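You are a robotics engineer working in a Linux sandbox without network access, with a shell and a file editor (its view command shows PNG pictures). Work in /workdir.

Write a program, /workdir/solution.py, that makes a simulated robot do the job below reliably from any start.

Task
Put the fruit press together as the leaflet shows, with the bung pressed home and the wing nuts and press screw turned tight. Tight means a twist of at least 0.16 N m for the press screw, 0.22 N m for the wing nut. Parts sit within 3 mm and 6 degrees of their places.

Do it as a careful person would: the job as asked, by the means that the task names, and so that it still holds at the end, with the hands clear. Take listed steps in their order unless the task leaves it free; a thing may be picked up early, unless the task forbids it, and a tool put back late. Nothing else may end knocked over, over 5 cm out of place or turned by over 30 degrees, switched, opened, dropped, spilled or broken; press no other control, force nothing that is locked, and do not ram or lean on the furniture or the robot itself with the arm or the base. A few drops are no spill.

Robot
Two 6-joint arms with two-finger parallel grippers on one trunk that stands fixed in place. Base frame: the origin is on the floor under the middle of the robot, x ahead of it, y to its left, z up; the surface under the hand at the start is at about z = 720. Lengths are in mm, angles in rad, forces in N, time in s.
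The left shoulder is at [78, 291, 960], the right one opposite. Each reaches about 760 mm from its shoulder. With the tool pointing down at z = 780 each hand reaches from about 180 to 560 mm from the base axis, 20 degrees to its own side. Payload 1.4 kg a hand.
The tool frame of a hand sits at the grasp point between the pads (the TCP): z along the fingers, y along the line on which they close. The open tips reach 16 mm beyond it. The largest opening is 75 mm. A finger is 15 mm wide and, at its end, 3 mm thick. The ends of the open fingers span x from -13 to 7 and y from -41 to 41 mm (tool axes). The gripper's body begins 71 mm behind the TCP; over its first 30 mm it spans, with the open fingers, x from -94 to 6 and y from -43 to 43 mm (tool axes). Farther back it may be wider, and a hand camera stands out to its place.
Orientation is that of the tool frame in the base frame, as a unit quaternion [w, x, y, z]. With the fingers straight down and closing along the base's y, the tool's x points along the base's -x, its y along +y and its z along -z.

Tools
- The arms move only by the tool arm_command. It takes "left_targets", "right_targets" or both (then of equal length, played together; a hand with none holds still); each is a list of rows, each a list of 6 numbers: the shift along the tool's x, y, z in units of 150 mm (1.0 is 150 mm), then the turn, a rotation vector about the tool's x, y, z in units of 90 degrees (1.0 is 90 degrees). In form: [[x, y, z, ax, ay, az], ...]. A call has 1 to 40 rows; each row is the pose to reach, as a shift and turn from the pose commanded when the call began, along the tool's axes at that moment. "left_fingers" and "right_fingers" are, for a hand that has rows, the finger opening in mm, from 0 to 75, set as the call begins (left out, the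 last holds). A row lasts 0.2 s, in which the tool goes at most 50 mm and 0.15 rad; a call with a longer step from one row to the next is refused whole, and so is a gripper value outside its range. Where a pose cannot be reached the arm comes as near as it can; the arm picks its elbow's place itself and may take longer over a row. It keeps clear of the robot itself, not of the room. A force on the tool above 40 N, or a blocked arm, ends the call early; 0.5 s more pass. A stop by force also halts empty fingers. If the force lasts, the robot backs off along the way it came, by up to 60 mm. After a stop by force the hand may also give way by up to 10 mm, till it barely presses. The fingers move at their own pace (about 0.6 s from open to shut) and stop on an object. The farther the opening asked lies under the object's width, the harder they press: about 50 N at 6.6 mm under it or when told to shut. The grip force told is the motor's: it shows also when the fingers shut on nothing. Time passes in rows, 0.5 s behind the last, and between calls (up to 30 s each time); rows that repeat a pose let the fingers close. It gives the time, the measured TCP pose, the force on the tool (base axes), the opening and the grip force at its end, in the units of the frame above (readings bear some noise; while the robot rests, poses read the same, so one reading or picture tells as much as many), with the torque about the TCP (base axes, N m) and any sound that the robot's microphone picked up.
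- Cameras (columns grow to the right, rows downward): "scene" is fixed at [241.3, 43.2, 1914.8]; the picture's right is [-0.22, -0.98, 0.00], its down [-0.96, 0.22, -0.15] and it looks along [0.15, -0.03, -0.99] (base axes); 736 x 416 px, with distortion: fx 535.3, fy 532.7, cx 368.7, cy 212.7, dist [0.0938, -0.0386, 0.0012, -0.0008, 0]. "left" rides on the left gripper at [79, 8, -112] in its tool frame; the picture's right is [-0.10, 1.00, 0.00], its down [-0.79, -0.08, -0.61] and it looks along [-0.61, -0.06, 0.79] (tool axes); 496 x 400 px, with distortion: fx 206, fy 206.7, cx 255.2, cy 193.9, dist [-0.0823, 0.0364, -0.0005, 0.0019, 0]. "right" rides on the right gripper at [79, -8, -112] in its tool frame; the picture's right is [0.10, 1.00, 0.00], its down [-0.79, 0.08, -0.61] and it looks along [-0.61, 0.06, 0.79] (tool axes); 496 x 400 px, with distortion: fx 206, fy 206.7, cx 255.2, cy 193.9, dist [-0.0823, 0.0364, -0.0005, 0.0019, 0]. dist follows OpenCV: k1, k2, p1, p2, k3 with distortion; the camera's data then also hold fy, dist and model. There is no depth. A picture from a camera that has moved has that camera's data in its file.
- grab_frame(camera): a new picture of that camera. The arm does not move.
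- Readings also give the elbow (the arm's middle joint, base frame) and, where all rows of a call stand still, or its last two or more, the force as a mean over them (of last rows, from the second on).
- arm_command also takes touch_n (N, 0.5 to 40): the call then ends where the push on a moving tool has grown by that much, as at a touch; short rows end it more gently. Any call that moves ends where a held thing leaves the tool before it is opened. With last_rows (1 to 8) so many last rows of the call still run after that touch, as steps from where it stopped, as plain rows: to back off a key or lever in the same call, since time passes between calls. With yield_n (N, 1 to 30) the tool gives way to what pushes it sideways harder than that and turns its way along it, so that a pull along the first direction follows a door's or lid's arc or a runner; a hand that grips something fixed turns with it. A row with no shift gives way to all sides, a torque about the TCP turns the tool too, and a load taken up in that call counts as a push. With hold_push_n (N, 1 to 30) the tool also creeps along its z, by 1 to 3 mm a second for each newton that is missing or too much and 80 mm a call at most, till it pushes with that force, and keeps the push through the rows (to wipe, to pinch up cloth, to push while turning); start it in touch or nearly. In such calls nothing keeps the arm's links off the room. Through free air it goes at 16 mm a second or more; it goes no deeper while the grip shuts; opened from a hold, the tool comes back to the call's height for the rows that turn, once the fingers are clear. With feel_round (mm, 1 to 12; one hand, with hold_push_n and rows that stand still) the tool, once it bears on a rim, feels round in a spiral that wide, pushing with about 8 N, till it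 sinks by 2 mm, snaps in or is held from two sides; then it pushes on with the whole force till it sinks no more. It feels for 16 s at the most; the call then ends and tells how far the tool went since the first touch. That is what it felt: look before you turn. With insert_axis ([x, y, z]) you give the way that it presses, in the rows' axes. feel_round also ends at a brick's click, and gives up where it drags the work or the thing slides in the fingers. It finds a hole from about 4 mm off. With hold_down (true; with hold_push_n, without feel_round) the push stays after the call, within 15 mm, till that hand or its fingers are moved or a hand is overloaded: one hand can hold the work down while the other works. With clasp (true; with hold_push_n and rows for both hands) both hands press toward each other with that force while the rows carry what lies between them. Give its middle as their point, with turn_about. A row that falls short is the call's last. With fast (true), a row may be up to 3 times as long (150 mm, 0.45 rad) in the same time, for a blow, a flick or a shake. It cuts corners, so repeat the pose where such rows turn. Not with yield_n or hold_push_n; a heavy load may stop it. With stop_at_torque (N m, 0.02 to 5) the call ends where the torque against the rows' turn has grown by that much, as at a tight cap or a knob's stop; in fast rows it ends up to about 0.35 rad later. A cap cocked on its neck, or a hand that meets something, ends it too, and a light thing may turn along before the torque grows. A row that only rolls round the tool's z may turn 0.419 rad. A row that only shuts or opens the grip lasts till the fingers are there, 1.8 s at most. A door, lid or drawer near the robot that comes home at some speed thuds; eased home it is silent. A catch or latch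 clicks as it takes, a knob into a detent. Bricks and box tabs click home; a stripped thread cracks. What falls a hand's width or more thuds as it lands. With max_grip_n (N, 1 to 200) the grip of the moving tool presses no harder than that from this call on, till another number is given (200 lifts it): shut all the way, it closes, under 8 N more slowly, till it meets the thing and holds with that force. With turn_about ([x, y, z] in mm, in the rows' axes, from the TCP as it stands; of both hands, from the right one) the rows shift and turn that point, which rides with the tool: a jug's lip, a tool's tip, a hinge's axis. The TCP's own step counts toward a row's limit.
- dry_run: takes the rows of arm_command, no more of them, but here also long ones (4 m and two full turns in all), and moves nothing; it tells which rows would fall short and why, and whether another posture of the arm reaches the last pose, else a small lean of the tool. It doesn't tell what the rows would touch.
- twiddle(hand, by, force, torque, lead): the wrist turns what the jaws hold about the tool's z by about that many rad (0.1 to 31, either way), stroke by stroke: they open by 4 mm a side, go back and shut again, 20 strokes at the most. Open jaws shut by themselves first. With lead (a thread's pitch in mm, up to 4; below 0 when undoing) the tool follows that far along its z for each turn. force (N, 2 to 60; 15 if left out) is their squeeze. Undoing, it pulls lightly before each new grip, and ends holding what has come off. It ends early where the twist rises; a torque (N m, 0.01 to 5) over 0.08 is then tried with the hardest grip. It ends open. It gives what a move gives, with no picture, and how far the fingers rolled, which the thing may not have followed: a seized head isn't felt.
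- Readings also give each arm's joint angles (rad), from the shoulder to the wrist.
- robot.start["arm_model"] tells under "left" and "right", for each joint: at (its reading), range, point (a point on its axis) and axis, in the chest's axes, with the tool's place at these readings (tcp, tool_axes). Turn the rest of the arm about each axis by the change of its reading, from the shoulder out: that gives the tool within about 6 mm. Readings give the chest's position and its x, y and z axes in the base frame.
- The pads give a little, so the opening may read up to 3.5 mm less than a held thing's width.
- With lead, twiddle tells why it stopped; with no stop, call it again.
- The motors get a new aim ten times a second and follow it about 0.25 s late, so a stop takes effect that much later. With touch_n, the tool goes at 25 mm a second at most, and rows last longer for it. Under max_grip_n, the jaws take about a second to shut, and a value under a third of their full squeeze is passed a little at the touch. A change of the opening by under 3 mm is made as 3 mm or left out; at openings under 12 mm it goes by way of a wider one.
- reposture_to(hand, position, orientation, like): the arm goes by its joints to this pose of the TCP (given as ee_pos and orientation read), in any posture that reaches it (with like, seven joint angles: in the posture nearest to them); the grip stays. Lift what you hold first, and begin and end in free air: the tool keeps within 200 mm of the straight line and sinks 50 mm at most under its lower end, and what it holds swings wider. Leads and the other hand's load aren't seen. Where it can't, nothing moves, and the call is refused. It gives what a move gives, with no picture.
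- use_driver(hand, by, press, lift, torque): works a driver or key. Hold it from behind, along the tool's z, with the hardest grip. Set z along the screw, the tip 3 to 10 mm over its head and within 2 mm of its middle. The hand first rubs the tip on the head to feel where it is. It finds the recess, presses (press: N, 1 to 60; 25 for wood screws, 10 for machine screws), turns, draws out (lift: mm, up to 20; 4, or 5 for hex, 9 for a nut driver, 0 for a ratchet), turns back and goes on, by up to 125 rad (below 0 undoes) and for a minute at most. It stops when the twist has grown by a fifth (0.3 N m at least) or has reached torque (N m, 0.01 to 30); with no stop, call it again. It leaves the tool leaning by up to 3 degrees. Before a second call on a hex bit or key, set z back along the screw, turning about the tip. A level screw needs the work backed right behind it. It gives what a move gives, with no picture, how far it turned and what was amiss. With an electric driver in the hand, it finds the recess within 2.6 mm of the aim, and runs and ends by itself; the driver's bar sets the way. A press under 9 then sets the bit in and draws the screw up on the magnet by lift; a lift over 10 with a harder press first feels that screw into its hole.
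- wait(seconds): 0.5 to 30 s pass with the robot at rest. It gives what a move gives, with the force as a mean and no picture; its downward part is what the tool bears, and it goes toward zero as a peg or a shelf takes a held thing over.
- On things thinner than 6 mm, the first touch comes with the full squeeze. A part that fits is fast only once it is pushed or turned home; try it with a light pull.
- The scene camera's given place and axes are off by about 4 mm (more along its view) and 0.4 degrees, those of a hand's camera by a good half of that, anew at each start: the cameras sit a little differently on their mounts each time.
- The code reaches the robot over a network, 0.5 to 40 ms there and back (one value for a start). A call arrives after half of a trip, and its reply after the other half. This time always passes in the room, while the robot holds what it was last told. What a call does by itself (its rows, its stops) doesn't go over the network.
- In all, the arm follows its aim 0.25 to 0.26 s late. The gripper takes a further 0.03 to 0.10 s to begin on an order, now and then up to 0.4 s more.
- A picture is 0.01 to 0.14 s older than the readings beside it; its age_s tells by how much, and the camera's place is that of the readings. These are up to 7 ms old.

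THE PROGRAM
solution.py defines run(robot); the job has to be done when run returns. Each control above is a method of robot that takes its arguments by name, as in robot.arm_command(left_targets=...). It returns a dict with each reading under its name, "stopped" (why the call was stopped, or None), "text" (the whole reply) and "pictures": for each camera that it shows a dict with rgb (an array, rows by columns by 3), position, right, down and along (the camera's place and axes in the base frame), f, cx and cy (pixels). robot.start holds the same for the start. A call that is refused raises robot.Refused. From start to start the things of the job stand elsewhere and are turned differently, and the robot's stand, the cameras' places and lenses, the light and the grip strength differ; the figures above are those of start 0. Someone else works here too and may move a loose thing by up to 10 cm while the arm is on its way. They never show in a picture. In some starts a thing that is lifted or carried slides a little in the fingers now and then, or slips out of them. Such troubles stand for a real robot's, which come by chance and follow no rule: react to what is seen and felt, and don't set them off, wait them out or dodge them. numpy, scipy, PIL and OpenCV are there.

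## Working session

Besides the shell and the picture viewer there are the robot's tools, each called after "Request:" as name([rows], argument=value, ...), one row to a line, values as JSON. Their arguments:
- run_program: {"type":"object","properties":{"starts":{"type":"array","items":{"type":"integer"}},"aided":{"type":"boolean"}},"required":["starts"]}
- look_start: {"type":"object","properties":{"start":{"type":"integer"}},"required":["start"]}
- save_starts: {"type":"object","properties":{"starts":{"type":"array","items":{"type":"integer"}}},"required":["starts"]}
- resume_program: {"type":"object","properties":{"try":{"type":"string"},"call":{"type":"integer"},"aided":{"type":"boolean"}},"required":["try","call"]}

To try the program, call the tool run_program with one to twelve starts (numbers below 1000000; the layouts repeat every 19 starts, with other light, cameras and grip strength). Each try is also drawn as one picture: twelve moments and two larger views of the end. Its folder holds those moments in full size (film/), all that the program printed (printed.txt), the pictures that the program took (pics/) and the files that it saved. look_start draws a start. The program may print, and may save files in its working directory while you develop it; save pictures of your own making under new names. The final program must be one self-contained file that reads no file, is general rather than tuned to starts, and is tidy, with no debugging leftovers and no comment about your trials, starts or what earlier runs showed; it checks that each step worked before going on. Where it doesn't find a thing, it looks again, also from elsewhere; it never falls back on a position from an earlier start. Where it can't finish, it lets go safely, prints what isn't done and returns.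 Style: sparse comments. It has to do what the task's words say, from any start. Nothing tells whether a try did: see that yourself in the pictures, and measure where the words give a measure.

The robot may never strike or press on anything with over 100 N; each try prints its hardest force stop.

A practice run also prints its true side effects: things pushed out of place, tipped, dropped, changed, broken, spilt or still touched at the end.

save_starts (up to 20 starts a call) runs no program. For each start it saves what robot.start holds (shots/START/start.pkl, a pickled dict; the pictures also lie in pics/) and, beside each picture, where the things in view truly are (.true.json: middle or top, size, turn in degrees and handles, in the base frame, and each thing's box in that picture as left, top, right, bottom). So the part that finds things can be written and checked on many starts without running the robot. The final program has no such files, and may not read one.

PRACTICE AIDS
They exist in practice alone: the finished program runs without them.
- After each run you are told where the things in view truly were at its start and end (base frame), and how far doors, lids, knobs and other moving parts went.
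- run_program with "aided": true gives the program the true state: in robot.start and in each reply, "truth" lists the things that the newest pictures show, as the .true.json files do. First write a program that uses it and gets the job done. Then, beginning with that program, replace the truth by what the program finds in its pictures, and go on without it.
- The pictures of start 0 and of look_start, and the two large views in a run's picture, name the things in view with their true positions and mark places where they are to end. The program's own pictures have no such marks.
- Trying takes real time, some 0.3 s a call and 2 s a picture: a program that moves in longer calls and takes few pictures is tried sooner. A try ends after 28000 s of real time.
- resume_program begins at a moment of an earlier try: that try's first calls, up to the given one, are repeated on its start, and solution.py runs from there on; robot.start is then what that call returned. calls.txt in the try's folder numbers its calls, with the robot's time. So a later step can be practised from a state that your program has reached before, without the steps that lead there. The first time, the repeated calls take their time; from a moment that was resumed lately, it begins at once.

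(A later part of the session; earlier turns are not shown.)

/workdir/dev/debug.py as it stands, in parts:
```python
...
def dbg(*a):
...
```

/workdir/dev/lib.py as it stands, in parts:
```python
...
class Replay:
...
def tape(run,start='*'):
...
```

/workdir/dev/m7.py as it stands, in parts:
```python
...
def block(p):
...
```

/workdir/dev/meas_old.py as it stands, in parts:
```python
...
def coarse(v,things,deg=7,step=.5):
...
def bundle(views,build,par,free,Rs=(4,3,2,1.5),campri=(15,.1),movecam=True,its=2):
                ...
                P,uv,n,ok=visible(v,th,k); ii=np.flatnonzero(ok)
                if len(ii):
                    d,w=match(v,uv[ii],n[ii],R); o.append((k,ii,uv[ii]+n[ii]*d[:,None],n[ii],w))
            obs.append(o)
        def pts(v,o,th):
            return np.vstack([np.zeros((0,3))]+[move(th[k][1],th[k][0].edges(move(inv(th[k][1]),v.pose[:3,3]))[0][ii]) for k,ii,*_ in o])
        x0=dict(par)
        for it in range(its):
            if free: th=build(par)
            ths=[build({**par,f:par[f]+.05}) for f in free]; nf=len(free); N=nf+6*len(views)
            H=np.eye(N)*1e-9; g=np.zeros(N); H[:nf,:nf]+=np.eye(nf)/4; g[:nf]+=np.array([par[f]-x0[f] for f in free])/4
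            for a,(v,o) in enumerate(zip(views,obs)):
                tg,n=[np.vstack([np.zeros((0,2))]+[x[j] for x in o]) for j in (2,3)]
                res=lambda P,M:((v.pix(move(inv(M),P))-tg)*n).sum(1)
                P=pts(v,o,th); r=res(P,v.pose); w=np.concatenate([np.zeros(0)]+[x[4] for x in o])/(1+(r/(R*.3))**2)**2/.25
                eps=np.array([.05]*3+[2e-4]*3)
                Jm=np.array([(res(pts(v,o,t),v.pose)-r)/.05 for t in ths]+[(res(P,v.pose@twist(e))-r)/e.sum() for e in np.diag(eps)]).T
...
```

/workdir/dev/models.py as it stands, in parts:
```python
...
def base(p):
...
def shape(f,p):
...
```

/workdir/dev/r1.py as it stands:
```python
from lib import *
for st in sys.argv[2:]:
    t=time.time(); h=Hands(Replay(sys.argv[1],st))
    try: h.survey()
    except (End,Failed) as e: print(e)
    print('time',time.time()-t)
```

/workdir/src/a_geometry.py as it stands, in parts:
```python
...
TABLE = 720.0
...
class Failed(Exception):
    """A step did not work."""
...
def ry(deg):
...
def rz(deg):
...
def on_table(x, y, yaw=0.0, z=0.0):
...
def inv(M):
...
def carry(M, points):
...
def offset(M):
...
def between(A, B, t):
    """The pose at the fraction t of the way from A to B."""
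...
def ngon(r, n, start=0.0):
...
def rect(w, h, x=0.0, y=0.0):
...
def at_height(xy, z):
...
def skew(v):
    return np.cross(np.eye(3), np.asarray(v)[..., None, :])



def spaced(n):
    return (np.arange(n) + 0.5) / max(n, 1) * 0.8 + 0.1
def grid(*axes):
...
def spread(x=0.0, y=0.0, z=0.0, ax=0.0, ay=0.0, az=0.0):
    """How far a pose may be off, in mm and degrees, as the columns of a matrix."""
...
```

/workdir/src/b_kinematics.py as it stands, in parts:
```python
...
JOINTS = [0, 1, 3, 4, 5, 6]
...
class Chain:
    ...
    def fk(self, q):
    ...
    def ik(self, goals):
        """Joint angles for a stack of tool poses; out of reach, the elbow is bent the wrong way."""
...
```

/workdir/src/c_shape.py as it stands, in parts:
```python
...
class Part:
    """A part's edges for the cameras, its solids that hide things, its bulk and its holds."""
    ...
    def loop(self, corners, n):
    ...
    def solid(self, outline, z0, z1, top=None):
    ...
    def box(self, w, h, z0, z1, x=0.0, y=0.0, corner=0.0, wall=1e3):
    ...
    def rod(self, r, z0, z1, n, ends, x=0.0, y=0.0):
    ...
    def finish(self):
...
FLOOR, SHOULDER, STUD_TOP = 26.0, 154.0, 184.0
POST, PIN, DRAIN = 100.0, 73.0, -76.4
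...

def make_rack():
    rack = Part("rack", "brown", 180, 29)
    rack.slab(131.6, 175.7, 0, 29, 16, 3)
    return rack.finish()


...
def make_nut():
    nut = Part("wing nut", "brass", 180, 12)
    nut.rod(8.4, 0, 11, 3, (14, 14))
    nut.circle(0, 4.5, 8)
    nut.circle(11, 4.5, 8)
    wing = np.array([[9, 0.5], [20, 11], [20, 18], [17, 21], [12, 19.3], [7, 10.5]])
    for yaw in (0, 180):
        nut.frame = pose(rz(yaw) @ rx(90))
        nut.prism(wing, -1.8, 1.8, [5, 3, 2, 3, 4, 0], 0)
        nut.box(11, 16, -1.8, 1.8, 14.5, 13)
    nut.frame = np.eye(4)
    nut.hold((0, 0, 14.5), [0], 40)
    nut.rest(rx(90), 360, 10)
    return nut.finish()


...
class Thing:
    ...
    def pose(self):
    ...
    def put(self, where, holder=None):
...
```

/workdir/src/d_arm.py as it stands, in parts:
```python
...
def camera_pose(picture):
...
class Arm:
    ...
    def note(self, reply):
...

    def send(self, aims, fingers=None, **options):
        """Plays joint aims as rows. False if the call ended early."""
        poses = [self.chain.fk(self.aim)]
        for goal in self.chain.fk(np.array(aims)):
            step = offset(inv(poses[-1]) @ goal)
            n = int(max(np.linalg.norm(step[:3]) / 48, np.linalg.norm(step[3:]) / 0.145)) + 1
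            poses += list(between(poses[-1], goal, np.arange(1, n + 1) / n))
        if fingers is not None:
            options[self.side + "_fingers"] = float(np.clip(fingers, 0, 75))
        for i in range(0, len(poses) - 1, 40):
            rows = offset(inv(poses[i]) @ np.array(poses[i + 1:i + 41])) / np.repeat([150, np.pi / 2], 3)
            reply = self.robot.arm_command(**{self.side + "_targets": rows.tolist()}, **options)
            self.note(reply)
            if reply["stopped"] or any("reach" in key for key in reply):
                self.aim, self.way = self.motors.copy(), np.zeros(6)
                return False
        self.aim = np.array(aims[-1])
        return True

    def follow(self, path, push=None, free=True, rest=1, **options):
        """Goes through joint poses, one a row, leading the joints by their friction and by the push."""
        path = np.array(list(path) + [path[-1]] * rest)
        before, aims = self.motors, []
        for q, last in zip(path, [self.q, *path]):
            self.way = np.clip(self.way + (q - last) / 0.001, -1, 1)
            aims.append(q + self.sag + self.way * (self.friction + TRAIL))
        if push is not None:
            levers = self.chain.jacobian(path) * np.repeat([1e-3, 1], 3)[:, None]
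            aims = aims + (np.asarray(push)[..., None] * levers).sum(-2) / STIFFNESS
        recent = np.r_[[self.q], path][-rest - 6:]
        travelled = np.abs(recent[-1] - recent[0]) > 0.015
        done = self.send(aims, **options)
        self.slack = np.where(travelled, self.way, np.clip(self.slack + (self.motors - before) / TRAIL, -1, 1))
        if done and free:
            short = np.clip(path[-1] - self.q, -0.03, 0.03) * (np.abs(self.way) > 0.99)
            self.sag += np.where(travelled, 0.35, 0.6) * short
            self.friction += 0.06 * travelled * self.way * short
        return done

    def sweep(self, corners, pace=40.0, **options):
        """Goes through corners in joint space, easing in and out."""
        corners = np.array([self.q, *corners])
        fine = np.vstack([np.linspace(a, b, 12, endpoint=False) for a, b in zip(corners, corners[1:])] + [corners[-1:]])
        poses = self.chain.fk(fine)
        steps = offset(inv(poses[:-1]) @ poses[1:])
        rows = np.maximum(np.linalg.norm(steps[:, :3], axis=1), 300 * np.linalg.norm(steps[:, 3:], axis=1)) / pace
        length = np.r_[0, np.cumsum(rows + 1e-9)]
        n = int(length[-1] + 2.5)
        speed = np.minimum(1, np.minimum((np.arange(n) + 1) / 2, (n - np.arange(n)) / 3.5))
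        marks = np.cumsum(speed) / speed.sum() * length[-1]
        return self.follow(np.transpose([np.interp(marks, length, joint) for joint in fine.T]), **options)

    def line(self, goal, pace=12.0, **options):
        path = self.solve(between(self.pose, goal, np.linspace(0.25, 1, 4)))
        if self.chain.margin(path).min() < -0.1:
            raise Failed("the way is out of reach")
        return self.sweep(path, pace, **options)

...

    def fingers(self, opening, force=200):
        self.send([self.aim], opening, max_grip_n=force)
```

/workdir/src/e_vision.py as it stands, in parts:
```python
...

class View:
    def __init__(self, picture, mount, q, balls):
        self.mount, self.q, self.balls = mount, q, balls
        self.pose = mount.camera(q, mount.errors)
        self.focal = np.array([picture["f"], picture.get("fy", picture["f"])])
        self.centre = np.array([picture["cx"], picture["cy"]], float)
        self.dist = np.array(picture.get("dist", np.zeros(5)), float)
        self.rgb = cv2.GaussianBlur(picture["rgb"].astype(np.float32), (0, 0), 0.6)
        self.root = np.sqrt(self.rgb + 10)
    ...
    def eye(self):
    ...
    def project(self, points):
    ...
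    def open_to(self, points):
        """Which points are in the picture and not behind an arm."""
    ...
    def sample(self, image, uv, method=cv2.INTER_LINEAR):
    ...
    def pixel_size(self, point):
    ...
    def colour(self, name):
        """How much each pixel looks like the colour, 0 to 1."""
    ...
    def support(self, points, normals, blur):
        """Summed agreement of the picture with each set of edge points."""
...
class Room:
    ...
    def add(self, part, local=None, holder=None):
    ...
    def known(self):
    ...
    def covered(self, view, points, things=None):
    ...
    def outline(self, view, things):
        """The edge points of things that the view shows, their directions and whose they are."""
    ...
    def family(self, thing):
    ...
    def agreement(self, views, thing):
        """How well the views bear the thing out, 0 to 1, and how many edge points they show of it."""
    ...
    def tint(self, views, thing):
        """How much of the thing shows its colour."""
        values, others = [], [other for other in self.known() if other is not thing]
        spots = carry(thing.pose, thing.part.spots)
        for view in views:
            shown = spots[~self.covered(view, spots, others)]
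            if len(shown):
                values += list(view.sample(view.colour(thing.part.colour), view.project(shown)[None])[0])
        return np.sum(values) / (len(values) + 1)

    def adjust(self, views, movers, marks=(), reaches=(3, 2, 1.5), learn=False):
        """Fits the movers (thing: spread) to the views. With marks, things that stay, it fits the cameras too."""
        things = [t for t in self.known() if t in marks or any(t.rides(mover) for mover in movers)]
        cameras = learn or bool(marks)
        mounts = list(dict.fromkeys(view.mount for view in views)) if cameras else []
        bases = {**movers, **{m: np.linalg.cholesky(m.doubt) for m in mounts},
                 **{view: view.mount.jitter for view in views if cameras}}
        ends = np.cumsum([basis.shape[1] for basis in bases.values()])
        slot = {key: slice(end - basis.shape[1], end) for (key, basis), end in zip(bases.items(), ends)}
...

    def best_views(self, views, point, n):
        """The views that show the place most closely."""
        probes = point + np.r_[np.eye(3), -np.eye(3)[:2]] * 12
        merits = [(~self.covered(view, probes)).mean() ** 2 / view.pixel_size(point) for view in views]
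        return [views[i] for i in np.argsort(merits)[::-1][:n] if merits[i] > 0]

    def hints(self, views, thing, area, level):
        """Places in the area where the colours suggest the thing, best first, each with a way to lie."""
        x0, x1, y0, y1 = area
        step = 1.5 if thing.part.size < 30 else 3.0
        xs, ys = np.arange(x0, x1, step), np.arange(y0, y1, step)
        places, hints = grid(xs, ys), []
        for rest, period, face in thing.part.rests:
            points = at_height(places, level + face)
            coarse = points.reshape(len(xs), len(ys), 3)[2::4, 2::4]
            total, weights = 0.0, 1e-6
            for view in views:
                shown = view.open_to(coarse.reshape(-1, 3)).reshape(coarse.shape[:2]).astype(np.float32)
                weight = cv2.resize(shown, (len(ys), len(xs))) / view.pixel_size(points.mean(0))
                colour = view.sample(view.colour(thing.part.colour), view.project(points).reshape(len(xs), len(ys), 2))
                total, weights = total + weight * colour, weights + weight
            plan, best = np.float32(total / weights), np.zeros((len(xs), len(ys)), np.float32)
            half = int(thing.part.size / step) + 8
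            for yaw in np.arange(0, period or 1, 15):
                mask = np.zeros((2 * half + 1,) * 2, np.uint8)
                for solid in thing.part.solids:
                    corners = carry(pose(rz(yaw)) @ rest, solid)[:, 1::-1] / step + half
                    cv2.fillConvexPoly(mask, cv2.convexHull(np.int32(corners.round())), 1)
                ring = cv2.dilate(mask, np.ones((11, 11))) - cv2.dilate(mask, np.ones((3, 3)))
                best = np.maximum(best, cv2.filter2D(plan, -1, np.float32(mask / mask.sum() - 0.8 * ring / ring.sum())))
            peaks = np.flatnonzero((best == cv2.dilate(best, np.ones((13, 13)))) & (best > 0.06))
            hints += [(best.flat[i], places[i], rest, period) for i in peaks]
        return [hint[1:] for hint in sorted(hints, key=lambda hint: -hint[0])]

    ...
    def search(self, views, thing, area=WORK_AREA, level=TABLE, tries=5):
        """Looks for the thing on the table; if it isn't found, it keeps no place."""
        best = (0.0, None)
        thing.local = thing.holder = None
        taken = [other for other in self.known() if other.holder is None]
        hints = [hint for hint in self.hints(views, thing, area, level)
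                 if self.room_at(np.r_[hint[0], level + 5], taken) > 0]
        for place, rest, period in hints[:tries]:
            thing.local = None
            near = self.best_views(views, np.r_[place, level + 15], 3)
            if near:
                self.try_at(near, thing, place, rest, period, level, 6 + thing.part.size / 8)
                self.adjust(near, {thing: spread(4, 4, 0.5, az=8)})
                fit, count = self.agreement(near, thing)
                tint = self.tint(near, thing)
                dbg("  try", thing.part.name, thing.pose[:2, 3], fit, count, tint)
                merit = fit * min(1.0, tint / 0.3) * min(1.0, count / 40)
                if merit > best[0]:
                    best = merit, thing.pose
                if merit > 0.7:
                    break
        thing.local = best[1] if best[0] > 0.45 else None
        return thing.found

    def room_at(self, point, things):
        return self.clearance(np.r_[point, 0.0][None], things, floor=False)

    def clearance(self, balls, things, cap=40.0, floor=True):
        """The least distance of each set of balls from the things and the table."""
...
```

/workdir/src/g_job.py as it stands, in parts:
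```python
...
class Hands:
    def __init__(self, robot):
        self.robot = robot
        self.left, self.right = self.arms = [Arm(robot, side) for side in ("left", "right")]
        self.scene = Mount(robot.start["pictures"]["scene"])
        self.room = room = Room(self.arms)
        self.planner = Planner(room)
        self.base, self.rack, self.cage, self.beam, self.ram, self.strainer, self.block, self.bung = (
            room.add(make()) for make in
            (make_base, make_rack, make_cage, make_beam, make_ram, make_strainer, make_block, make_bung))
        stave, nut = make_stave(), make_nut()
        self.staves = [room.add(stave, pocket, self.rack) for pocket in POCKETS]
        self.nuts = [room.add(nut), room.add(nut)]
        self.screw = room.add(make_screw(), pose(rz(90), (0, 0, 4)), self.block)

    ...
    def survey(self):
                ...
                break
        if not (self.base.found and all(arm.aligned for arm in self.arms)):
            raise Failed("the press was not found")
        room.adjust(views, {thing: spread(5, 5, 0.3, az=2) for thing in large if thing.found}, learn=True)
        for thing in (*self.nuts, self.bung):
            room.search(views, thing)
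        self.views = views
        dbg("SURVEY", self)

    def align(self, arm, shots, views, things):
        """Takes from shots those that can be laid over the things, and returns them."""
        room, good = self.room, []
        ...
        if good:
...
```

```bash
cd /workdir; python3 - <<'E'
p='src/a_geometry.py'; s=open(p).read()
s=s.replace("    return np.cross(np.eye(3), np.asarray(v)[..., None, :])\n\n\n\n","    return np.cross(np.eye(3), np.asarray(v)[..., None, :])\n\n\n")
s+='''

def spread_about(frame, M, **sizes):
    """The spread of the pose M, given along and about the axes of another frame."""
    R, lever = frame[:3, :3], skew(M[:3, 3] - frame[:3, 3])
    return np.block([[R, -lever @ R], [0 * R, R]]) @ spread(**sizes)
'''
open(p,'w').write(s)

p='src/c_shape.py'; s=open(p).read()
s=s.replace('''def make_rack():''','''def make_leaflet():
    leaflet = Part("leaflet", "cream", 360, 0)
    leaflet.frame = pose(ry(30))
    leaflet.loop(np.array([[0, -210, 0], [0, 210, 0], [0, 210, 297], [0, -210, 297.0]]), [24, 16])
    leaflet.solid(rect(2, 420, 1), 0, 297)
    leaflet.box(60, 426, 0, 300, 28)
    return leaflet.finish()


def make_rack():''')
open(p,'w').write(s)

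p='src/d_arm.py'; s=open(p).read()
a=s.index("    def send("); b=s.index("    def follow(")
s=s[:a]+'''    def send(self, aims, fingers=None, **options):
        """Plays joint aims as rows."""
        poses = [self.chain.fk(self.aim)]
        for goal in self.chain.fk(np.array(aims)):
            step = offset(inv(poses[-1]) @ goal)
            n = int(max(np.linalg.norm(step[:3]) / 48, np.linalg.norm(step[3:]) / 0.145)) + 1
            poses += list(between(poses[-1], goal, np.arange(1, n + 1) / n))
        if fingers is not None:
            options[self.side + "_fingers"] = float(np.clip(fingers, 0, 75))
        for i in range(0, len(poses) - 1, 40):
            rows = offset(inv(poses[i]) @ np.array(poses[i + 1:i + 41])) / np.repeat([150, np.pi / 2], 3)
            reply = self.robot.arm_command(**{self.side + "_targets": rows.tolist()}, **options)
            self.note(reply)
            if reply["stopped"] or any("reach" in key for key in reply):
                self.reset()
                raise Failed("the arm was stopped")
        self.aim = np.array(aims[-1])

    def reset(self):
        """Tells the arm to stay where it is, so that its aim is known again."""
        self.aim, self.way = self.motors.copy(), np.zeros(6)
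        here = self.chain.fk(self.aim)
        try:
            self.note(self.robot.reposture_to(
                hand=self.side, position=here[:3, 3].tolist(), like=np.insert(self.aim, 2, 0).tolist(),
                orientation=np.roll(Rotation.from_matrix(here[:3, :3]).as_quat(), 1).tolist()))
        except self.robot.Refused:
            pass

'''+s[b:]
s=s.replace("        done = self.send(aims, **options)\n","        self.send(aims, **options)\n").replace("        if done and free:","        if free:").replace("            self.friction += 0.06 * travelled * self.way * short\n        return done\n","            self.friction += 0.06 * travelled * self.way * short\n")
s=s.replace("        return self.follow(np.transpose","        self.follow(np.transpose").replace("        return self.sweep(path, pace, **options)","        self.sweep(path, pace, **options)")
s=s.replace('''    def fingers(self, opening, force=200):
        self.send([self.aim], opening, max_grip_n=force)
''','''    def relax(self, fingers=None):
        """Takes the spring out of the joints."""
        self.way = np.zeros(6)
        self.send([self.motors + self.sag] * 2, fingers)

    def fingers(self, opening):
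        self.send([self.aim], opening)
''')
open(p,'w').write(s)

p='src/e_vision.py'; s=open(p).read()
s=s.replace('''    def best_views(self''','''    def choose(self, views, thing, poses, blur):
        """Puts the thing at the one of these poses that the views bear out best."""
        moves, scores = poses @ inv(thing.pose), np.zeros(len(poses))
        for view in views:
            points, tangents, _ = self.outline(view, self.family(thing))
            if len(points) > 5:
                thin = len(points) // 100 + 1
                for i in range(0, len(poses), 1500):
                    M = moves[i:i + 1500]
                    moved = carry(M, points[::thin])
                    normals = view.normals(moved, tangents[::thin] @ np.swapaxes(M[:, :3, :3], 1, 2))
                    scores[i:i + 1500] += view.support(moved, normals, blur)
        if scores.any():
            thing.put(poses[scores.argmax()], thing.holder)

    def best_views(self''')
s=s.replace("merit = fit * min(1.0, tint / 0.3) * min(1.0, count / 40)","merit = fit * min(1.0, 0.5 + tint / 0.4) * min(1.0, count / 50)")
open(p,'w').write(s)

p='src/g_job.py'; s=open(p).read()
s=s.replace('''        self.base, self.rack, self.cage, self.beam, self.ram, self.strainer, self.block, self.bung = (
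            room.add(make()) for make in
            (make_base, make_rack, make_cage, make_beam, make_ram, make_strainer, make_block, make_bung))''','''        self.base, self.rack, self.cage, self.beam, self.ram, self.strainer, self.block, self.bung, self.leaflet = (
            room.add(make()) for make in
            (make_base, make_rack, make_cage, make_beam, make_ram, make_strainer, make_block, make_bung, make_leaflet))''')
s=s.replace('''        room.adjust(views, {thing: spread(5, 5, 0.3, az=2) for thing in large if thing.found}, learn=True)
        for thing in (*self.nuts, self.bung):
            room.search(views, thing)
        self.views = views
''','''        self.find_leaflet(views)
        for thing in large:
            guess = thing.local
            if not room.search(views, thing):
                thing.local = guess
        room.adjust(views, {thing: spread(5, 5, 0.3, az=2) for thing in large if thing.found}, learn=True)
        sides = [self.base.pose @ pose(rz(yaw)) for yaw in (0, 180)]
        self.base.put(min(sides, key=lambda M: room.shade(views, carry(M, [DRAIN, 0, FLOOR - 2]))))
        for thing in (*self.nuts, self.bung):
            room.search(views, thing)
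        dbg("SURVEY", self)
        return views

    def find_leaflet(self, views):
        middle = self.base.pose[:2, 3] + [190, 150]
        self.leaflet.put(on_table(*middle))
        for half, step, blur in (((130, 260, 18), (14, 14, 4.5), 3.0), ((14, 14, 4), (3, 3, 1), 1.0)):
            x, y, yaw = grid(*map(span, half, step)).T
            poses = self.leaflet.pose @ pose(rz(yaw), np.c_[x, y, 0 * x])
            self.room.choose(self.room.best_views(views, carry(self.leaflet.pose, [50, 0, 110]), 2) + views[1:2],
                             self.leaflet, poses, blur)
        self.room.adjust(views, {self.leaflet: spread(5, 5, az=2)})
        dbg("leaflet", self.leaflet, self.room.agreement(views, self.leaflet))
''')
s=s.replace('''        dbg("SURVEY", self)

    def align''','''
    def align''') if False else s
open(p,'w').write(s)
p='src/e_vision.py'; s=open(p).read()
s=s.replace('''    def adjust(self, views''','''    def shade(self, views, point):
        """How bright a small spot is against the surface round it, as a logarithm."""
        probes, ratios = point + at_height(np.r_[ngon(2, 4), ngon(10, 8)], 0), [0.0]
        for view in views:
            if view.open_to(probes).all():
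                light = np.log(view.sample(view.rgb, view.project(probes)[None])[0].mean(1) + 8)
                ratios.append(light[:4].mean() - np.median(light[4:]))
        return np.mean(ratios)

    def adjust(self, views''')
open(p,'w').write(s)
E
grep -n "SURVEY\"" src/g_job.py; cd dev; python3 r1.py 11 2 7 8 10 | grep -v "align\|try" | cut -c1-700
```

```text
88:        dbg("SURVEY", self)
101:        dbg("SURVEY", self)
25/11 40 leaflet leaflet[663.6 268.5 720.0 yaw 8.1 slant 0.0] (np.float64(0.542323642540342), 505)
25/11 40 SURVEY base[487.7 60.5 720.1 yaw 0.0 slant 0.0] rack[532.9 -195.1 720.2 yaw -0.0 slant 0.0] basket cage[506.9 387.0 719.9 yaw 5.7 slant 0.0] cross beam[275.4 48.4 720.2 yaw 91.9 slant 0.0] press ram[395.6 135.0 719.8 yaw 0.3 slant 0.0] strainer disc[346.9 331.5 720.1 yaw -0.8 slant 0.0] block[382.6 -270.4 719.7 yaw -0.1 slant 0.0] bung[?] leaflet[663.6 268.5 720.0 yaw 8.1 slant 0.0] wing nut[?] wing nut[?] press screw[382.6 -270.4 723.7 yaw 89.9 slant 0.0]
  left [-0.  -0.  -0.  -0.  -0.6 -0.  -0.  -0.  -0.  -0.  -0.  -0.  -0.  -0.  -0.  -0.  -0. ]
  right [-0.  -0.  -0.  -0.  -0.6 -0.  -0.  -0.  -0.  -0.  -0.  -0.  -0.  -0.  -0.  -0.  -0. ]
25/11 40 SURVEY base[487.4 59.9 720.1 yaw 0.0 slant 0.0] rack[532.5 -195.8 720.1 yaw -0.1 slant 0.0] basket cage[506.8 386.3 719.9 yaw 5.6 slant 0.0] cross beam[275.1 47.9 720.3 yaw 91.9 slant 0.0] press ram[395.3 134.4 719.8 yaw 0.5 slant 0.0] strainer disc[346.8 330.9 720.2 yaw 3.6 slant 0.0] block[382.1 -270.9 719.8 yaw -0.1 slant 0.0] bung[302.3 -311.6 728.8 yaw -66.6 slant 90.0] leaflet[663.6 268.5 720.0 yaw 8.1 slant 0.0] wing nut[439.2 -373.4 728.8 yaw -119.8 slant 90.0] wing nut[418.1 -87.0 729.1 yaw 109.8 slant 90.0] press screw[382.1 -270.9 723.8 yaw 89.9 slant 0.0]
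  left [ 2.34  5.35 -1.09  0.17 -0.68  0.39  0.14  0.08  2.42 -2.11  2.27  0.29 -0.93 -0.78 -0.08 -0.12 -0.11]
  right [ 6.38  2.15 -2.9  -0.12 -1.21  0.09  0.28  0.17  2.94 -1.15 -6.06 -4.53 -0.61  1.89  0.05  0.13  0.14]
time 17.029087781906128
25/11 38 leaflet leaflet[646.1 345.0 720.0 yaw 2.5 slant 0.0] (np.float64(0.6828964480868286), 462)
25/11 38 SURVEY base[491.7 63.6 720.2 yaw 0.3 slant 0.0] rack[537.2 -191.7 720.2 yaw 0.1 slant 0.0] basket cage[521.8 311.7 719.9 yaw 66.3 slant 0.0] cross beam[369.8 57.9 720.2 yaw 112.4 slant 0.0] press ram[325.0 254.7 719.8 yaw 0.7 slant 0.0] strainer disc[355.6 429.7 720.2 yaw 0.1 slant 0.0] block[387.1 -267.4 719.7 yaw -0.2 slant 0.0] bung[?] leaflet[646.1 345.0 720.0 yaw 2.5 slant 0.0] wing nut[?] wing nut[?] press screw[387.1 -267.4 723.7 yaw 89.8 slant 0.0]
  left [-0.  -0.  -0.  -0.  -0.6 -0.  -0.  -0.  -0.  -0.  -0.  -0.  -0.  -0.  -0.  -0.  -0. ]
  right [-0.  -0.  -0.  -0.  -0.6 -0.  -0.  -0.  -0.  -0.  -0.  -0.  -0.  -0.  -0.  -0.  -0. ]
25/11 38 SURVEY base[491.5 63.4 720.2 yaw 0.2 slant 0.0] rack[537.0 -191.9 720.2 yaw 0.1 slant 0.0] basket cage[522.0 311.2 720.0 yaw 66.3 slant 0.0] cross beam[369.8 57.7 720.3 yaw 112.4 slant 0.0] press ram[325.2 254.5 719.8 yaw 0.1 slant 0.0] strainer disc[355.9 429.5 720.3 yaw -2.5 slant 0.0] block[386.9 -267.5 719.8 yaw -0.2 slant 0.0] bung[652.9 225.8 728.9 yaw 90.9 slant 90.0] leaflet[646.1 345.0 720.0 yaw 2.5 slant 0.0] wing nut[325.7 -144.2 728.6 yaw -128.9 slant 90.0] wing nut[288.6 63.0 728.9 yaw -96.4 slant 90.0] press screw[386.9 -267.5 723.8 yaw 89.8 slant 0.0]
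  left [-7.78  3.03  2.18 -0.08 -0.63 -0.15  0.1  -0.   -1.49  0.96  0.91 -0.88 -0.28  2.07 -0.15 -0.09 -0.06]
  right [12.82  6.11 -3.78 -0.19 -0.81  0.06  0.09  0.1   3.54  1.17 -3.34  1.45 -1.41 -3.96 -0.2   0.01 -0.03]
time 23.433510780334473
25/11 39 leaflet leaflet[656.1 343.6 720.0 yaw 7.2 slant 0.0] (np.float64(0.6859691968462259), 459)
25/11 39 SURVEY base[486.4 109.7 720.3 yaw 0.0 slant 0.0] rack[531.7 -145.8 720.4 yaw 0.0 slant 0.0] basket cage[497.8 410.3 720.1 yaw 89.8 slant 0.0] cross beam[328.2 114.3 720.1 yaw 92.9 slant 0.0] press ram[340.8 303.6 719.8 yaw -0.2 slant 0.0] strainer disc[342.6 483.3 719.9 yaw 0.0 slant 0.0] block[381.4 -220.9 720.0 yaw -0.1 slant 0.0] bung[?] leaflet[656.1 343.6 720.0 yaw 7.2 slant 0.0] wing nut[?] wing nut[?] press screw[381.4 -220.9 724.0 yaw 89.9 slant 0.0]
  left [-0.  -0.  -0.  -0.  -0.6 -0.  -0.  -0.  -0.  -0.  -0.  -0.  -0.  -0.  -0.  -0.  -0. ]
  right [-0.  -0.  -0.  -0.  -0.6 -0.  -0.  -0.  -0.  -0.  -0.  -0.  -0.  -0.  -0.  -0.  -0. ]
25/11 39 SURVEY base[487.8 109.4 720.3 yaw 0.0 slant 0.0] rack[533.0 -146.0 720.3 yaw 0.0 slant 0.0] basket cage[499.3 410.1 720.1 yaw 89.8 slant 0.0] cross beam[329.6 114.1 720.1 yaw 92.9 slant 0.0] press ram[342.3 303.4 719.8 yaw -3.0 slant 0.0] strainer disc[344.1 483.0 719.9 yaw 0.9 slant 0.0] block[382.8 -221.1 719.8 yaw -0.1 slant 0.0] bung[402.7 50.9 729.2 yaw -65.2 slant 90.0] leaflet[656.1 343.6 720.0 yaw 7.2 slant 0.0] wing nut[319.6 -103.1 728.5 yaw -83.1 slant 90.0] wing nut[519.4 -17.8 728.7 yaw -33.8 slant 90.0] press screw[382.8 -221.1 723.8 yaw 89.9 slant 0.0]
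  left [-3.61  3.42  0.46  0.09 -0.83  0.26  0.2   0.06  0.54 -1.05  3.07  2.08 -0.55  0.78 -0.02 -0.03 -0.07]
  right [-18.01   1.13  -0.08  -0.13  -1.04   0.22   0.21   0.04  -2.55   0.39  -2.22  -0.04  -1.37   0.85   0.11  -0.    -0.01]
time 15.70068621635437
25/11 38 leaflet leaflet[670.7 202.2 720.0 yaw 1.2 slant 0.0] (np.float64(0.5784572447446332), 477)
25/11 38 SURVEY base[494.6 57.8 720.1 yaw 0.2 slant 0.0] rack[539.9 -197.4 720.7 yaw -0.1 slant 0.0] basket cage[564.8 359.3 719.7 yaw 99.7 slant 0.0] cross beam[301.6 152.4 720.1 yaw 81.2 slant 0.0] press ram[419.2 166.7 719.7 yaw -0.1 slant 0.0] strainer disc[388.6 357.1 720.0 yaw 5.5 slant 0.0] block[390.0 -272.9 719.8 yaw -0.1 slant 0.0] bung[?] leaflet[670.7 202.2 720.0 yaw 1.2 slant 0.0] wing nut[?] wing nut[?] press screw[390.0 -272.9 723.8 yaw 89.9 slant 0.0]
  left [-0.  -0.  -0.  -0.  -0.6 -0.  -0.  -0.  -0.  -0.  -0.  -0.  -0.  -0.  -0.  -0.  -0. ]
  right [-0.  -0.  -0.  -0.  -0.6 -0.  -0.  -0.  -0.  -0.  -0.  -0.  -0.  -0.  -0.  -0.  -0. ]
25/11 38 SURVEY base[495.6 58.5 720.3 yaw 0.1 slant 0.0] rack[540.9 -196.9 720.5 yaw 0.0 slant 0.0] basket cage[565.9 359.8 719.9 yaw 99.8 slant 0.0] cross beam[302.7 152.9 720.2 yaw 81.3 slant 0.0] press ram[420.4 167.2 719.8 yaw -0.2 slant 0.0] strainer disc[389.7 357.6 720.1 yaw -3.0 slant 0.0] block[390.6 -272.3 719.7 yaw -0.1 slant 0.0] bung[414.5 -64.8 729.5 yaw 136.7 slant 90.0] leaflet[670.7 202.2 720.0 yaw 1.2 slant 0.0] wing nut[416.6 -388.2 728.5 yaw -110.0 slant 90.0] wing nut[416.5 -388.0 728.5 yaw -109.5 slant 90.0] press screw[390.6 -272.3 723.7 yaw 89.9 slant 0.0]
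  left [-12.12  -3.49   1.22   0.06  -0.84   0.19   0.08  -0.02  -2.98  -1.    -3.64   0.31   0.51   3.46  -0.04  -0.09  -0.05]
  right [ 1.   -5.12 -0.49 -0.16 -0.59 -0.1   0.09  0.05 -0.11 -0.78  2.11 -1.83 -0.01  2.96 -0.03 -0.05 -0.  ]
time 16.75961923599243
```

```bash
cd /workdir; python3 - <<'E'
p='src/g_job.py'; s=open(p).read()
s=s.replace('''        dbg("leaflet", self.leaflet, self.room.agreement(views, self.leaflet))

        dbg("SURVEY", self)
''','''        dbg("leaflet", self.leaflet, self.room.agreement(views, self.leaflet))
''').replace('''        dbg("leaflet", self.leaflet, self.room.agreement(views, self.leaflet))
        dbg("SURVEY", self)
''','''        dbg("leaflet", self.leaflet, self.room.agreement(views, self.leaflet))
''')
s=s.replace('''            guess = thing.local
            if not room.search(views, thing):
                thing.local = guess
''','''            if not (thing.found and room.search(views, thing, around(thing.middle, 75))):
                room.search(views, thing)
''')
s=s.replace('''        if not (self.base.found and all(arm.aligned for arm in self.arms)):
            raise Failed("the press was not found")
        self.find_leaflet(views)
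''','''        if not (self.base.found and all(arm.aligned for arm in self.arms)):
            raise Failed("the press was not found")
        self.find_leaflet(views)
''')
open(p,'w').write(s)
p='src/e_vision.py'; s=open(p).read()
s=s.replace('''class View:''','''def around(point, half):
    return point[0] - half, point[0] + half, point[1] - half, point[1] + half


class View:''')
s=s.replace("shown = view.open_to(coarse.reshape(-1, 3)).reshape(coarse.shape[:2]).astype(np.float32)","shown = np.float32(~self.covered(view, coarse.reshape(-1, 3))).reshape(coarse.shape[:2])")
s=s.replace("""                if merit > best[0]:
                    best = merit, thing.pose
                if merit > 0.7:
""","""                spots = carry(thing.pose, thing.part.spots)
                if merit > best[0] and self.room_at(spots, taken) > -1.5:
                    best = merit, thing.pose
                if best[0] > 0.7:
""")
s=s.replace('''    def room_at(self, point, things):
        return self.clearance(np.r_[point, 0.0][None], things, floor=False)''','''    def room_at(self, points, things):
        points = np.atleast_2d(points)
        return self.clearance(np.c_[points, np.zeros(len(points))], things, floor=False)''')
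open(p,'w').write(s)
p='src/c_shape.py'; s=open(p).read()
s=s.replace("    nut.rod(8.4, 0, 11, 3, (14, 14))","    nut.rod(8.4, 0, 11, 3, (14, 14))")
open(p,'w').write(s)
E
sed -n 92,104p src/g_job.py; cd dev; python3 r1.py 11 7 10 | grep -v "align" | grep "bung\|nut\|time" | cut -c1-700
```

```text
        self.leaflet.put(on_table(*middle))
        for half, step, blur in (((130, 260, 18), (14, 14, 4.5), 3.0), ((14, 14, 4), (3, 3, 1), 1.0)):
            x, y, yaw = grid(*map(span, half, step)).T
            poses = self.leaflet.pose @ pose(rz(yaw), np.c_[x, y, 0 * x])
            self.room.choose(self.room.best_views(views, carry(self.leaflet.pose, [50, 0, 110]), 2) + views[1:2],
                             self.leaflet, poses, blur)
        self.room.adjust(views, {self.leaflet: spread(5, 5, az=2)})
        dbg("leaflet", self.leaflet, self.room.agreement(views, self.leaflet))

    def align(self, arm, shots, views, things):
        """Takes from shots those that can be laid over the things, and returns them."""
        room, good = self.room, []
        marks = [member for thing in things for member in room.family(thing)]
25/11 38   try wing nut [ 325.59 -144.16] 0.69 252 0.18045788
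25/11 38   try wing nut [ 326.   -140.24] 0.16 248 0.2549449
25/11 38   try wing nut [288.53  63.06] 0.64 256 0.11061032
25/11 38   try wing nut [282.4   64.17] 0.23 259 0.14107932
25/11 38   try wing nut [ 617.82 -223.36] 0.69 10 0.00
25/11 38   try wing nut [288.53  63.06] 0.64 256 0.11061032
25/11 38   try wing nut [282.4   64.17] 0.23 259 0.14107932
25/11 38   try wing nut [ 617.82 -223.36] 0.69 10 0.00
25/11 38   try wing nut [ 627.4  -216.28] 0.35 46 0.086847976
25/11 38   try wing nut [ 607.82 -192.18] 0.00 0 0.00
25/11 38   try bung [651.29 173.54] 0.30 147 0.76315886
25/11 38   try bung [649.61 252.05] 0.38 153 0.768436
25/11 38   try bung [641.96 437.25] 0.33 135 0.7178667
25/11 38   try bung [649.07 454.98] 0.31 101 0.66715175
25/11 38   try bung [ 473.99 -330.57] 0.43 154 0.5940362
25/11 38 SURVEY base[491.4 63.5 720.1 yaw 0.1 slant 0.0] rack[536.9 -191.9 720.2 yaw 0.1 slant 0.0] basket cage[521.9 311.2 719.9 yaw 66.3 slant 0.0] cross beam[369.7 57.7 720.3 yaw 112.4 slant 0.0] press ram[325.1 254.5 719.8 yaw 1.0 slant 0.0] strainer disc[355.7 429.5 720.3 yaw 1.3 slant 0.0] block[386.8 -267.5 719.8 yaw -0.2 slant 0.0] bung[?] leaflet[646.1 345.0 720.0 yaw 2.5 slant 0.0] wing nut[325.6 -144.2 728.6 yaw -128.9 slant 90.0] wing nut[288.5 63.1 728.9 yaw -96.4 slant 90.0] press screw[386.8 -267.5 723.8 yaw 89.8 slant 0.0]
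time 26.27021884918213
25/11 38   try wing nut [ 309.85 -145.74] 0.69 248 0.60348064
25/11 38   try wing nut [ 416.58 -388.14] 0.71 183 0.63356125
25/11 38   try wing nut [ 309.85 -145.74] 0.69 248 0.60348064
25/11 38   try wing nut [ 416.5  -387.99] 0.71 183 0.4796287
25/11 38   try wing nut [ 410.57 -368.9 ] 0.29 173 0.2776287
25/11 38   try wing nut [ 316.71 -144.61] 0.25 231 0.4915319
25/11 38   try wing nut [ 615.07 -245.06] 0.17 17 0.018876545
25/11 38   try bung [414.52 -64.79] 0.60 171 0.7331971
25/11 38   try bung [681.03  75.37] 0.29 125 0.32199153
25/11 38   try bung [670.63 339.49] 0.40 118 0.43131563
25/11 38   try bung [728.56 382.89] 0.82 14 0.00
25/11 38   try bung [ 527.1  -444.26] 0.20 173 0.25489202
25/11 38 SURVEY base[495.6 58.4 720.4 yaw 0.1 slant 0.0] rack[540.9 -196.9 720.5 yaw 0.0 slant 0.0] basket cage[565.9 359.8 719.9 yaw 99.8 slant 0.0] cross beam[302.7 152.9 720.1 yaw 81.3 slant 0.0] press ram[420.4 167.2 719.7 yaw -0.2 slant 0.0] strainer disc[389.7 357.6 720.1 yaw 2.0 slant 0.0] block[390.6 -272.3 719.7 yaw -0.1 slant 0.0] bung[414.5 -64.8 729.5 yaw 136.6 slant 90.0] leaflet[670.7 202.2 720.0 yaw 1.2 slant 0.0] wing nut[416.6 -388.1 728.5 yaw -109.9 slant 90.0] wing nut[309.9 -145.7 728.7 yaw 98.0 slant 90.0] press screw[390.6 -272.3 723.7 yaw 89.9 slant 0.0]
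time 15.202480554580688
```

```bash
cd /workdir; python3 - <<'E'
p='src/c_shape.py'; s=open(p).read()
s=s.replace("    leaflet.solid(rect(2, 420, 1), 0, 297)\n","    for y, z in grid(np.arange(-175, 176, 70), [0, 100, 200]):\n        leaflet.solid(rect(2, 76, 1, y), z - 4, z + 100)\n")
open(p,'w').write(s)
p='src/e_vision.py'; s=open(p).read()
a=s.index("    def hints("); b=s.index("            plan, best = np.float32")
s=s[:a]+'''    def vacant(self, view):
        """The pixels that show none of the known things."""
        mask = np.ones(view.rgb.shape[:2], np.uint8)
        for thing in self.known():
            for solid in thing.part.solids:
                corners = carry(thing.pose, solid)
                if ((corners - view.eye) @ view.pose[:3, 2]).min() > 20:
                    cv2.fillConvexPoly(mask, cv2.convexHull(np.int32(view.project(corners).round())), 0)
        return np.float32(cv2.erode(mask, np.ones((3, 3))))

    def hints(self, views, thing, area, level):
        """Places in the area where the colours suggest the thing, best first, each with a way to lie."""
        x0, x1, y0, y1 = area
        step = 1.5 if thing.part.size < 30 else 3.0
        xs, ys = np.arange(x0, x1, step), np.arange(y0, y1, step)
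        places, hints = grid(xs, ys), []
        masks = [self.vacant(view) if level == TABLE else np.ones_like(view.rgb[..., 0]) for view in views]
        for rest, period, face in thing.part.rests:
            points = at_height(places, level + face)
            coarse = points.reshape(len(xs), len(ys), 3)[2::4, 2::4]
            total, weights = 0.0, 5e-2
            for view, mask in zip(views, masks):
                shown = np.float32(view.open_to(coarse.reshape(-1, 3))).reshape(coarse.shape[:2])
                if shown.any():
                    uv = view.project(points).reshape(len(xs), len(ys), 2)
                    weight = cv2.resize(shown, uv.shape[1::-1]) * view.sample(mask, uv) / view.pixel_size(points.mean(0))
                    total, weights = total + weight * view.sample(view.colour(thing.part.colour), uv), weights + weight
            if np.ndim(total) == 0:
                break
'''+s[b:]
open(p,'w').write(s)
E
cd dev; python3 r1.py 11 7 10 | grep -v "align" | grep "bung\|time" | cut -c1-700
```

```text
25/11 38   try bung [ 474.03 -330.57] 0.43 154 0.59290755
25/11 38   try bung [656.95 600.56] 0.33 168 0.13087703
25/11 38   try bung [572.06 586.77] 0.28 165 0.12112673
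25/11 38   try bung [557.63 541.69] 0.39 112 0.07815929
25/11 38 SURVEY base[491.5 63.5 720.2 yaw 0.2 slant 0.0] rack[537.0 -191.8 720.3 yaw 0.1 slant 0.0] basket cage[521.9 311.3 719.9 yaw 66.3 slant 0.0] cross beam[369.8 57.7 720.3 yaw 112.4 slant 0.0] press ram[325.2 254.6 719.8 yaw 1.0 slant 0.0] strainer disc[355.8 429.6 720.2 yaw 1.3 slant 0.0] block[386.9 -267.5 719.8 yaw -0.2 slant 0.0] bung[?] leaflet[646.1 345.0 720.0 yaw 2.5 slant 0.0] wing nut[325.7 -144.1 728.6 yaw -128.9 slant 90.0] wing nut[288.6 63.1 728.9 yaw -96.4 slant 90.0] press screw[386.9 -267.5 723.8 yaw 89.8 slant 0.0]
time 27.3280086517334
25/11 38   try bung [414.53 -64.7 ] 0.60 170 0.73205936
25/11 38   try bung [ 527.09 -444.24] 0.19 173 0.25483537
25/11 38   try bung [ 253.79 -155.57] 0.22 162 0.23578796
25/11 38   try bung [ 685.79 -430.21] 0.14 174 0.036683034
25/11 38   try bung [ 253.08 -304.23] 0.21 169 0.2307743
25/11 38 SURVEY base[495.5 58.6 720.3 yaw 0.1 slant 0.0] rack[540.9 -196.9 720.5 yaw 0.0 slant 0.0] basket cage[565.9 359.9 719.9 yaw 99.8 slant 0.0] cross beam[302.7 152.9 720.1 yaw 81.3 slant 0.0] press ram[420.3 167.2 719.7 yaw -0.1 slant 0.0] strainer disc[389.7 357.6 720.1 yaw 2.3 slant 0.0] block[390.5 -272.3 719.8 yaw -0.1 slant 0.0] bung[414.5 -64.7 729.5 yaw 136.8 slant 90.0] leaflet[670.7 202.3 720.0 yaw 1.2 slant 0.0] wing nut[416.5 -388.2 728.5 yaw -110.1 slant 90.0] wing nut[309.8 -145.7 728.7 yaw 98.0 slant 90.0] press screw[390.5 -272.3 723.8 yaw 89.9 slant 0.0]
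time 17.264806032180786
```

```bash
cd /workdir/dev; cat > t2.py <<'E'
from lib import *
t=tape(13); h=Hands(Replay(13)); a=h.right
np.set_printoptions(precision=4)
for n,k,r in t[14:30]:
    if n=='grab_frame' and 'right' in r['pictures']:
        p=r['pictures']['right']; q=np.array(r['right_joint angles'])[JOINTS]
        print(r['right_ee_pos'],q,p['position'],p['along'], a.chain.fk(q)[:3,3]-r['right_ee_pos'], (a.chain.ik(camera_pose(p)@inv(a.lens))-q)*1000)
print({k:v for k,v in t[2][2].items() if k not in('pictures','text')}); print([k for k in t[-1][2]])
E
python3 t2.py | cut -c1-900
```

```text
Traceback (most recent call last):
  File "/workdir/dev/t2.py", line 6, in <module>
    p=r['pictures']['right']; q=np.array(r['right_joint angles'])[JOINTS]
                                         ~^^^^^^^^^^^^^^^^^^^^^^
KeyError: 'right_joint angles'
```

```bash
cd /workdir/dev; cat > t2.py <<'E'
from lib import *
t=tape(13); h=Hands(Replay(13)); a=h.right
np.set_printoptions(precision=4)
for (n0,k0,r0),(n,k,r) in list(zip(t,t[1:]))[10:30]:
    if n=='grab_frame' and 'right' in r['pictures']:
        p=r['pictures']['right']; q=np.array(r0['right_joint angles'])[JOINTS]
        print(r0['right_ee_pos'],p['position'],p['along'], a.chain.fk(q)[:3,3]-r0['right_ee_pos'], ((a.chain.ik(camera_pose(p)@inv(a.lens))-q)*1000).round(1))
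print({k:v for k,v in t[2][2].items() if k not in('pictures','text') and 'left' not in k}); print(list(r), list(p))
E
python3 t2.py | cut -c1-900
```

```text
[339.7, -397.8, 998.1] [ 262.6 -405.9 1112.4] [ 0.593   0.0626 -0.8027] [ 0.176  -0.1409 -0.003 ] [ 1.4 -1.   0.6  1.9 -1.1  1. ]
[471.3, -327.3, 1006.8] [ 370.5 -384.3 1081.6] [ 0.7519  0.4257 -0.5033] [-0.0705 -0.2846  0.2336] [ 1.3  0.2 -0.9  0.4 -0.8  1.2]
[338.5, -150.2, 999.3] [ 261.8 -129.9 1112. ] [ 0.5888 -0.1544 -0.7934] [ 0.4975  0.4201 -0.0451] [ 1.  -0.   0.8  1.1 -0.9 -0.2]
[419.5, -59.3, 1010.1] [ 303.4  -99.1 1072.7] [ 0.8602  0.2956 -0.4154] [-0.2133 -0.4183 -0.0565] [ 0.6  0.8 -1.2 -1.  -1.1  0.8]
[329.0, -58.5, 988.6] [ 314.6 -147.2 1093.6] [ 0.1089  0.6725 -0.7321] [-0.3765 -0.262  -0.2284] [ 0.1 -3.4  3.  -2.2 -1.1 -0.2]
{'stopped': None, 'time': 4.7, 'right_ee_pos': [227.9, -520.3, 1011.7], 'right_orientation': [0.048, 0.087, 0.995, -0.007], 'right_contact_force': [0.8, -0.2, 1.2], 'right_ft_torque': [0.02, 0.01, -0.01], 'right_finger_gap': 75.0, 'right_gripper_force': 0.1, 'right_joint angles': [-0.855, 0.084, 0.0, 1.6, 1.382, 1.515, -0.677], 'right_elbow': [88.1, -332.0, 1223.1], "right joints allow a turn about the tool's z of": [2.967, -1.396], 'chest position': [-0.0, 0.0, 959.9], 'chest axes': [[1.0, 0.0, 0.0], [0.0, 1.0, 0.0], [0.0, 0.0, 1.0]]}
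['stopped', 'text', 'time', 'left_ee_pos', 'left_orientation', 'left_contact_force', 'left_mean force', 'left_ft_torque', 'left_finger_gap', 'left_gripper_force', 'left_joint angles', 'left_elbow', 'right_ee_pos', 'right_orientation', 'right_contact_force', 'right_mean force', 'right_ft_torque', 'right_finger_gap', 'right_gripper_force', 'right_joint angles', 'right_elbow', "right joints allow a turn about the tool's z of", 'chest position', 'chest axes'] ['position', 'right', 'down', 'along', 'f', 'cx', 'cy', 'fy', 'dist', 'model', 'age_s', 'rgb']
```

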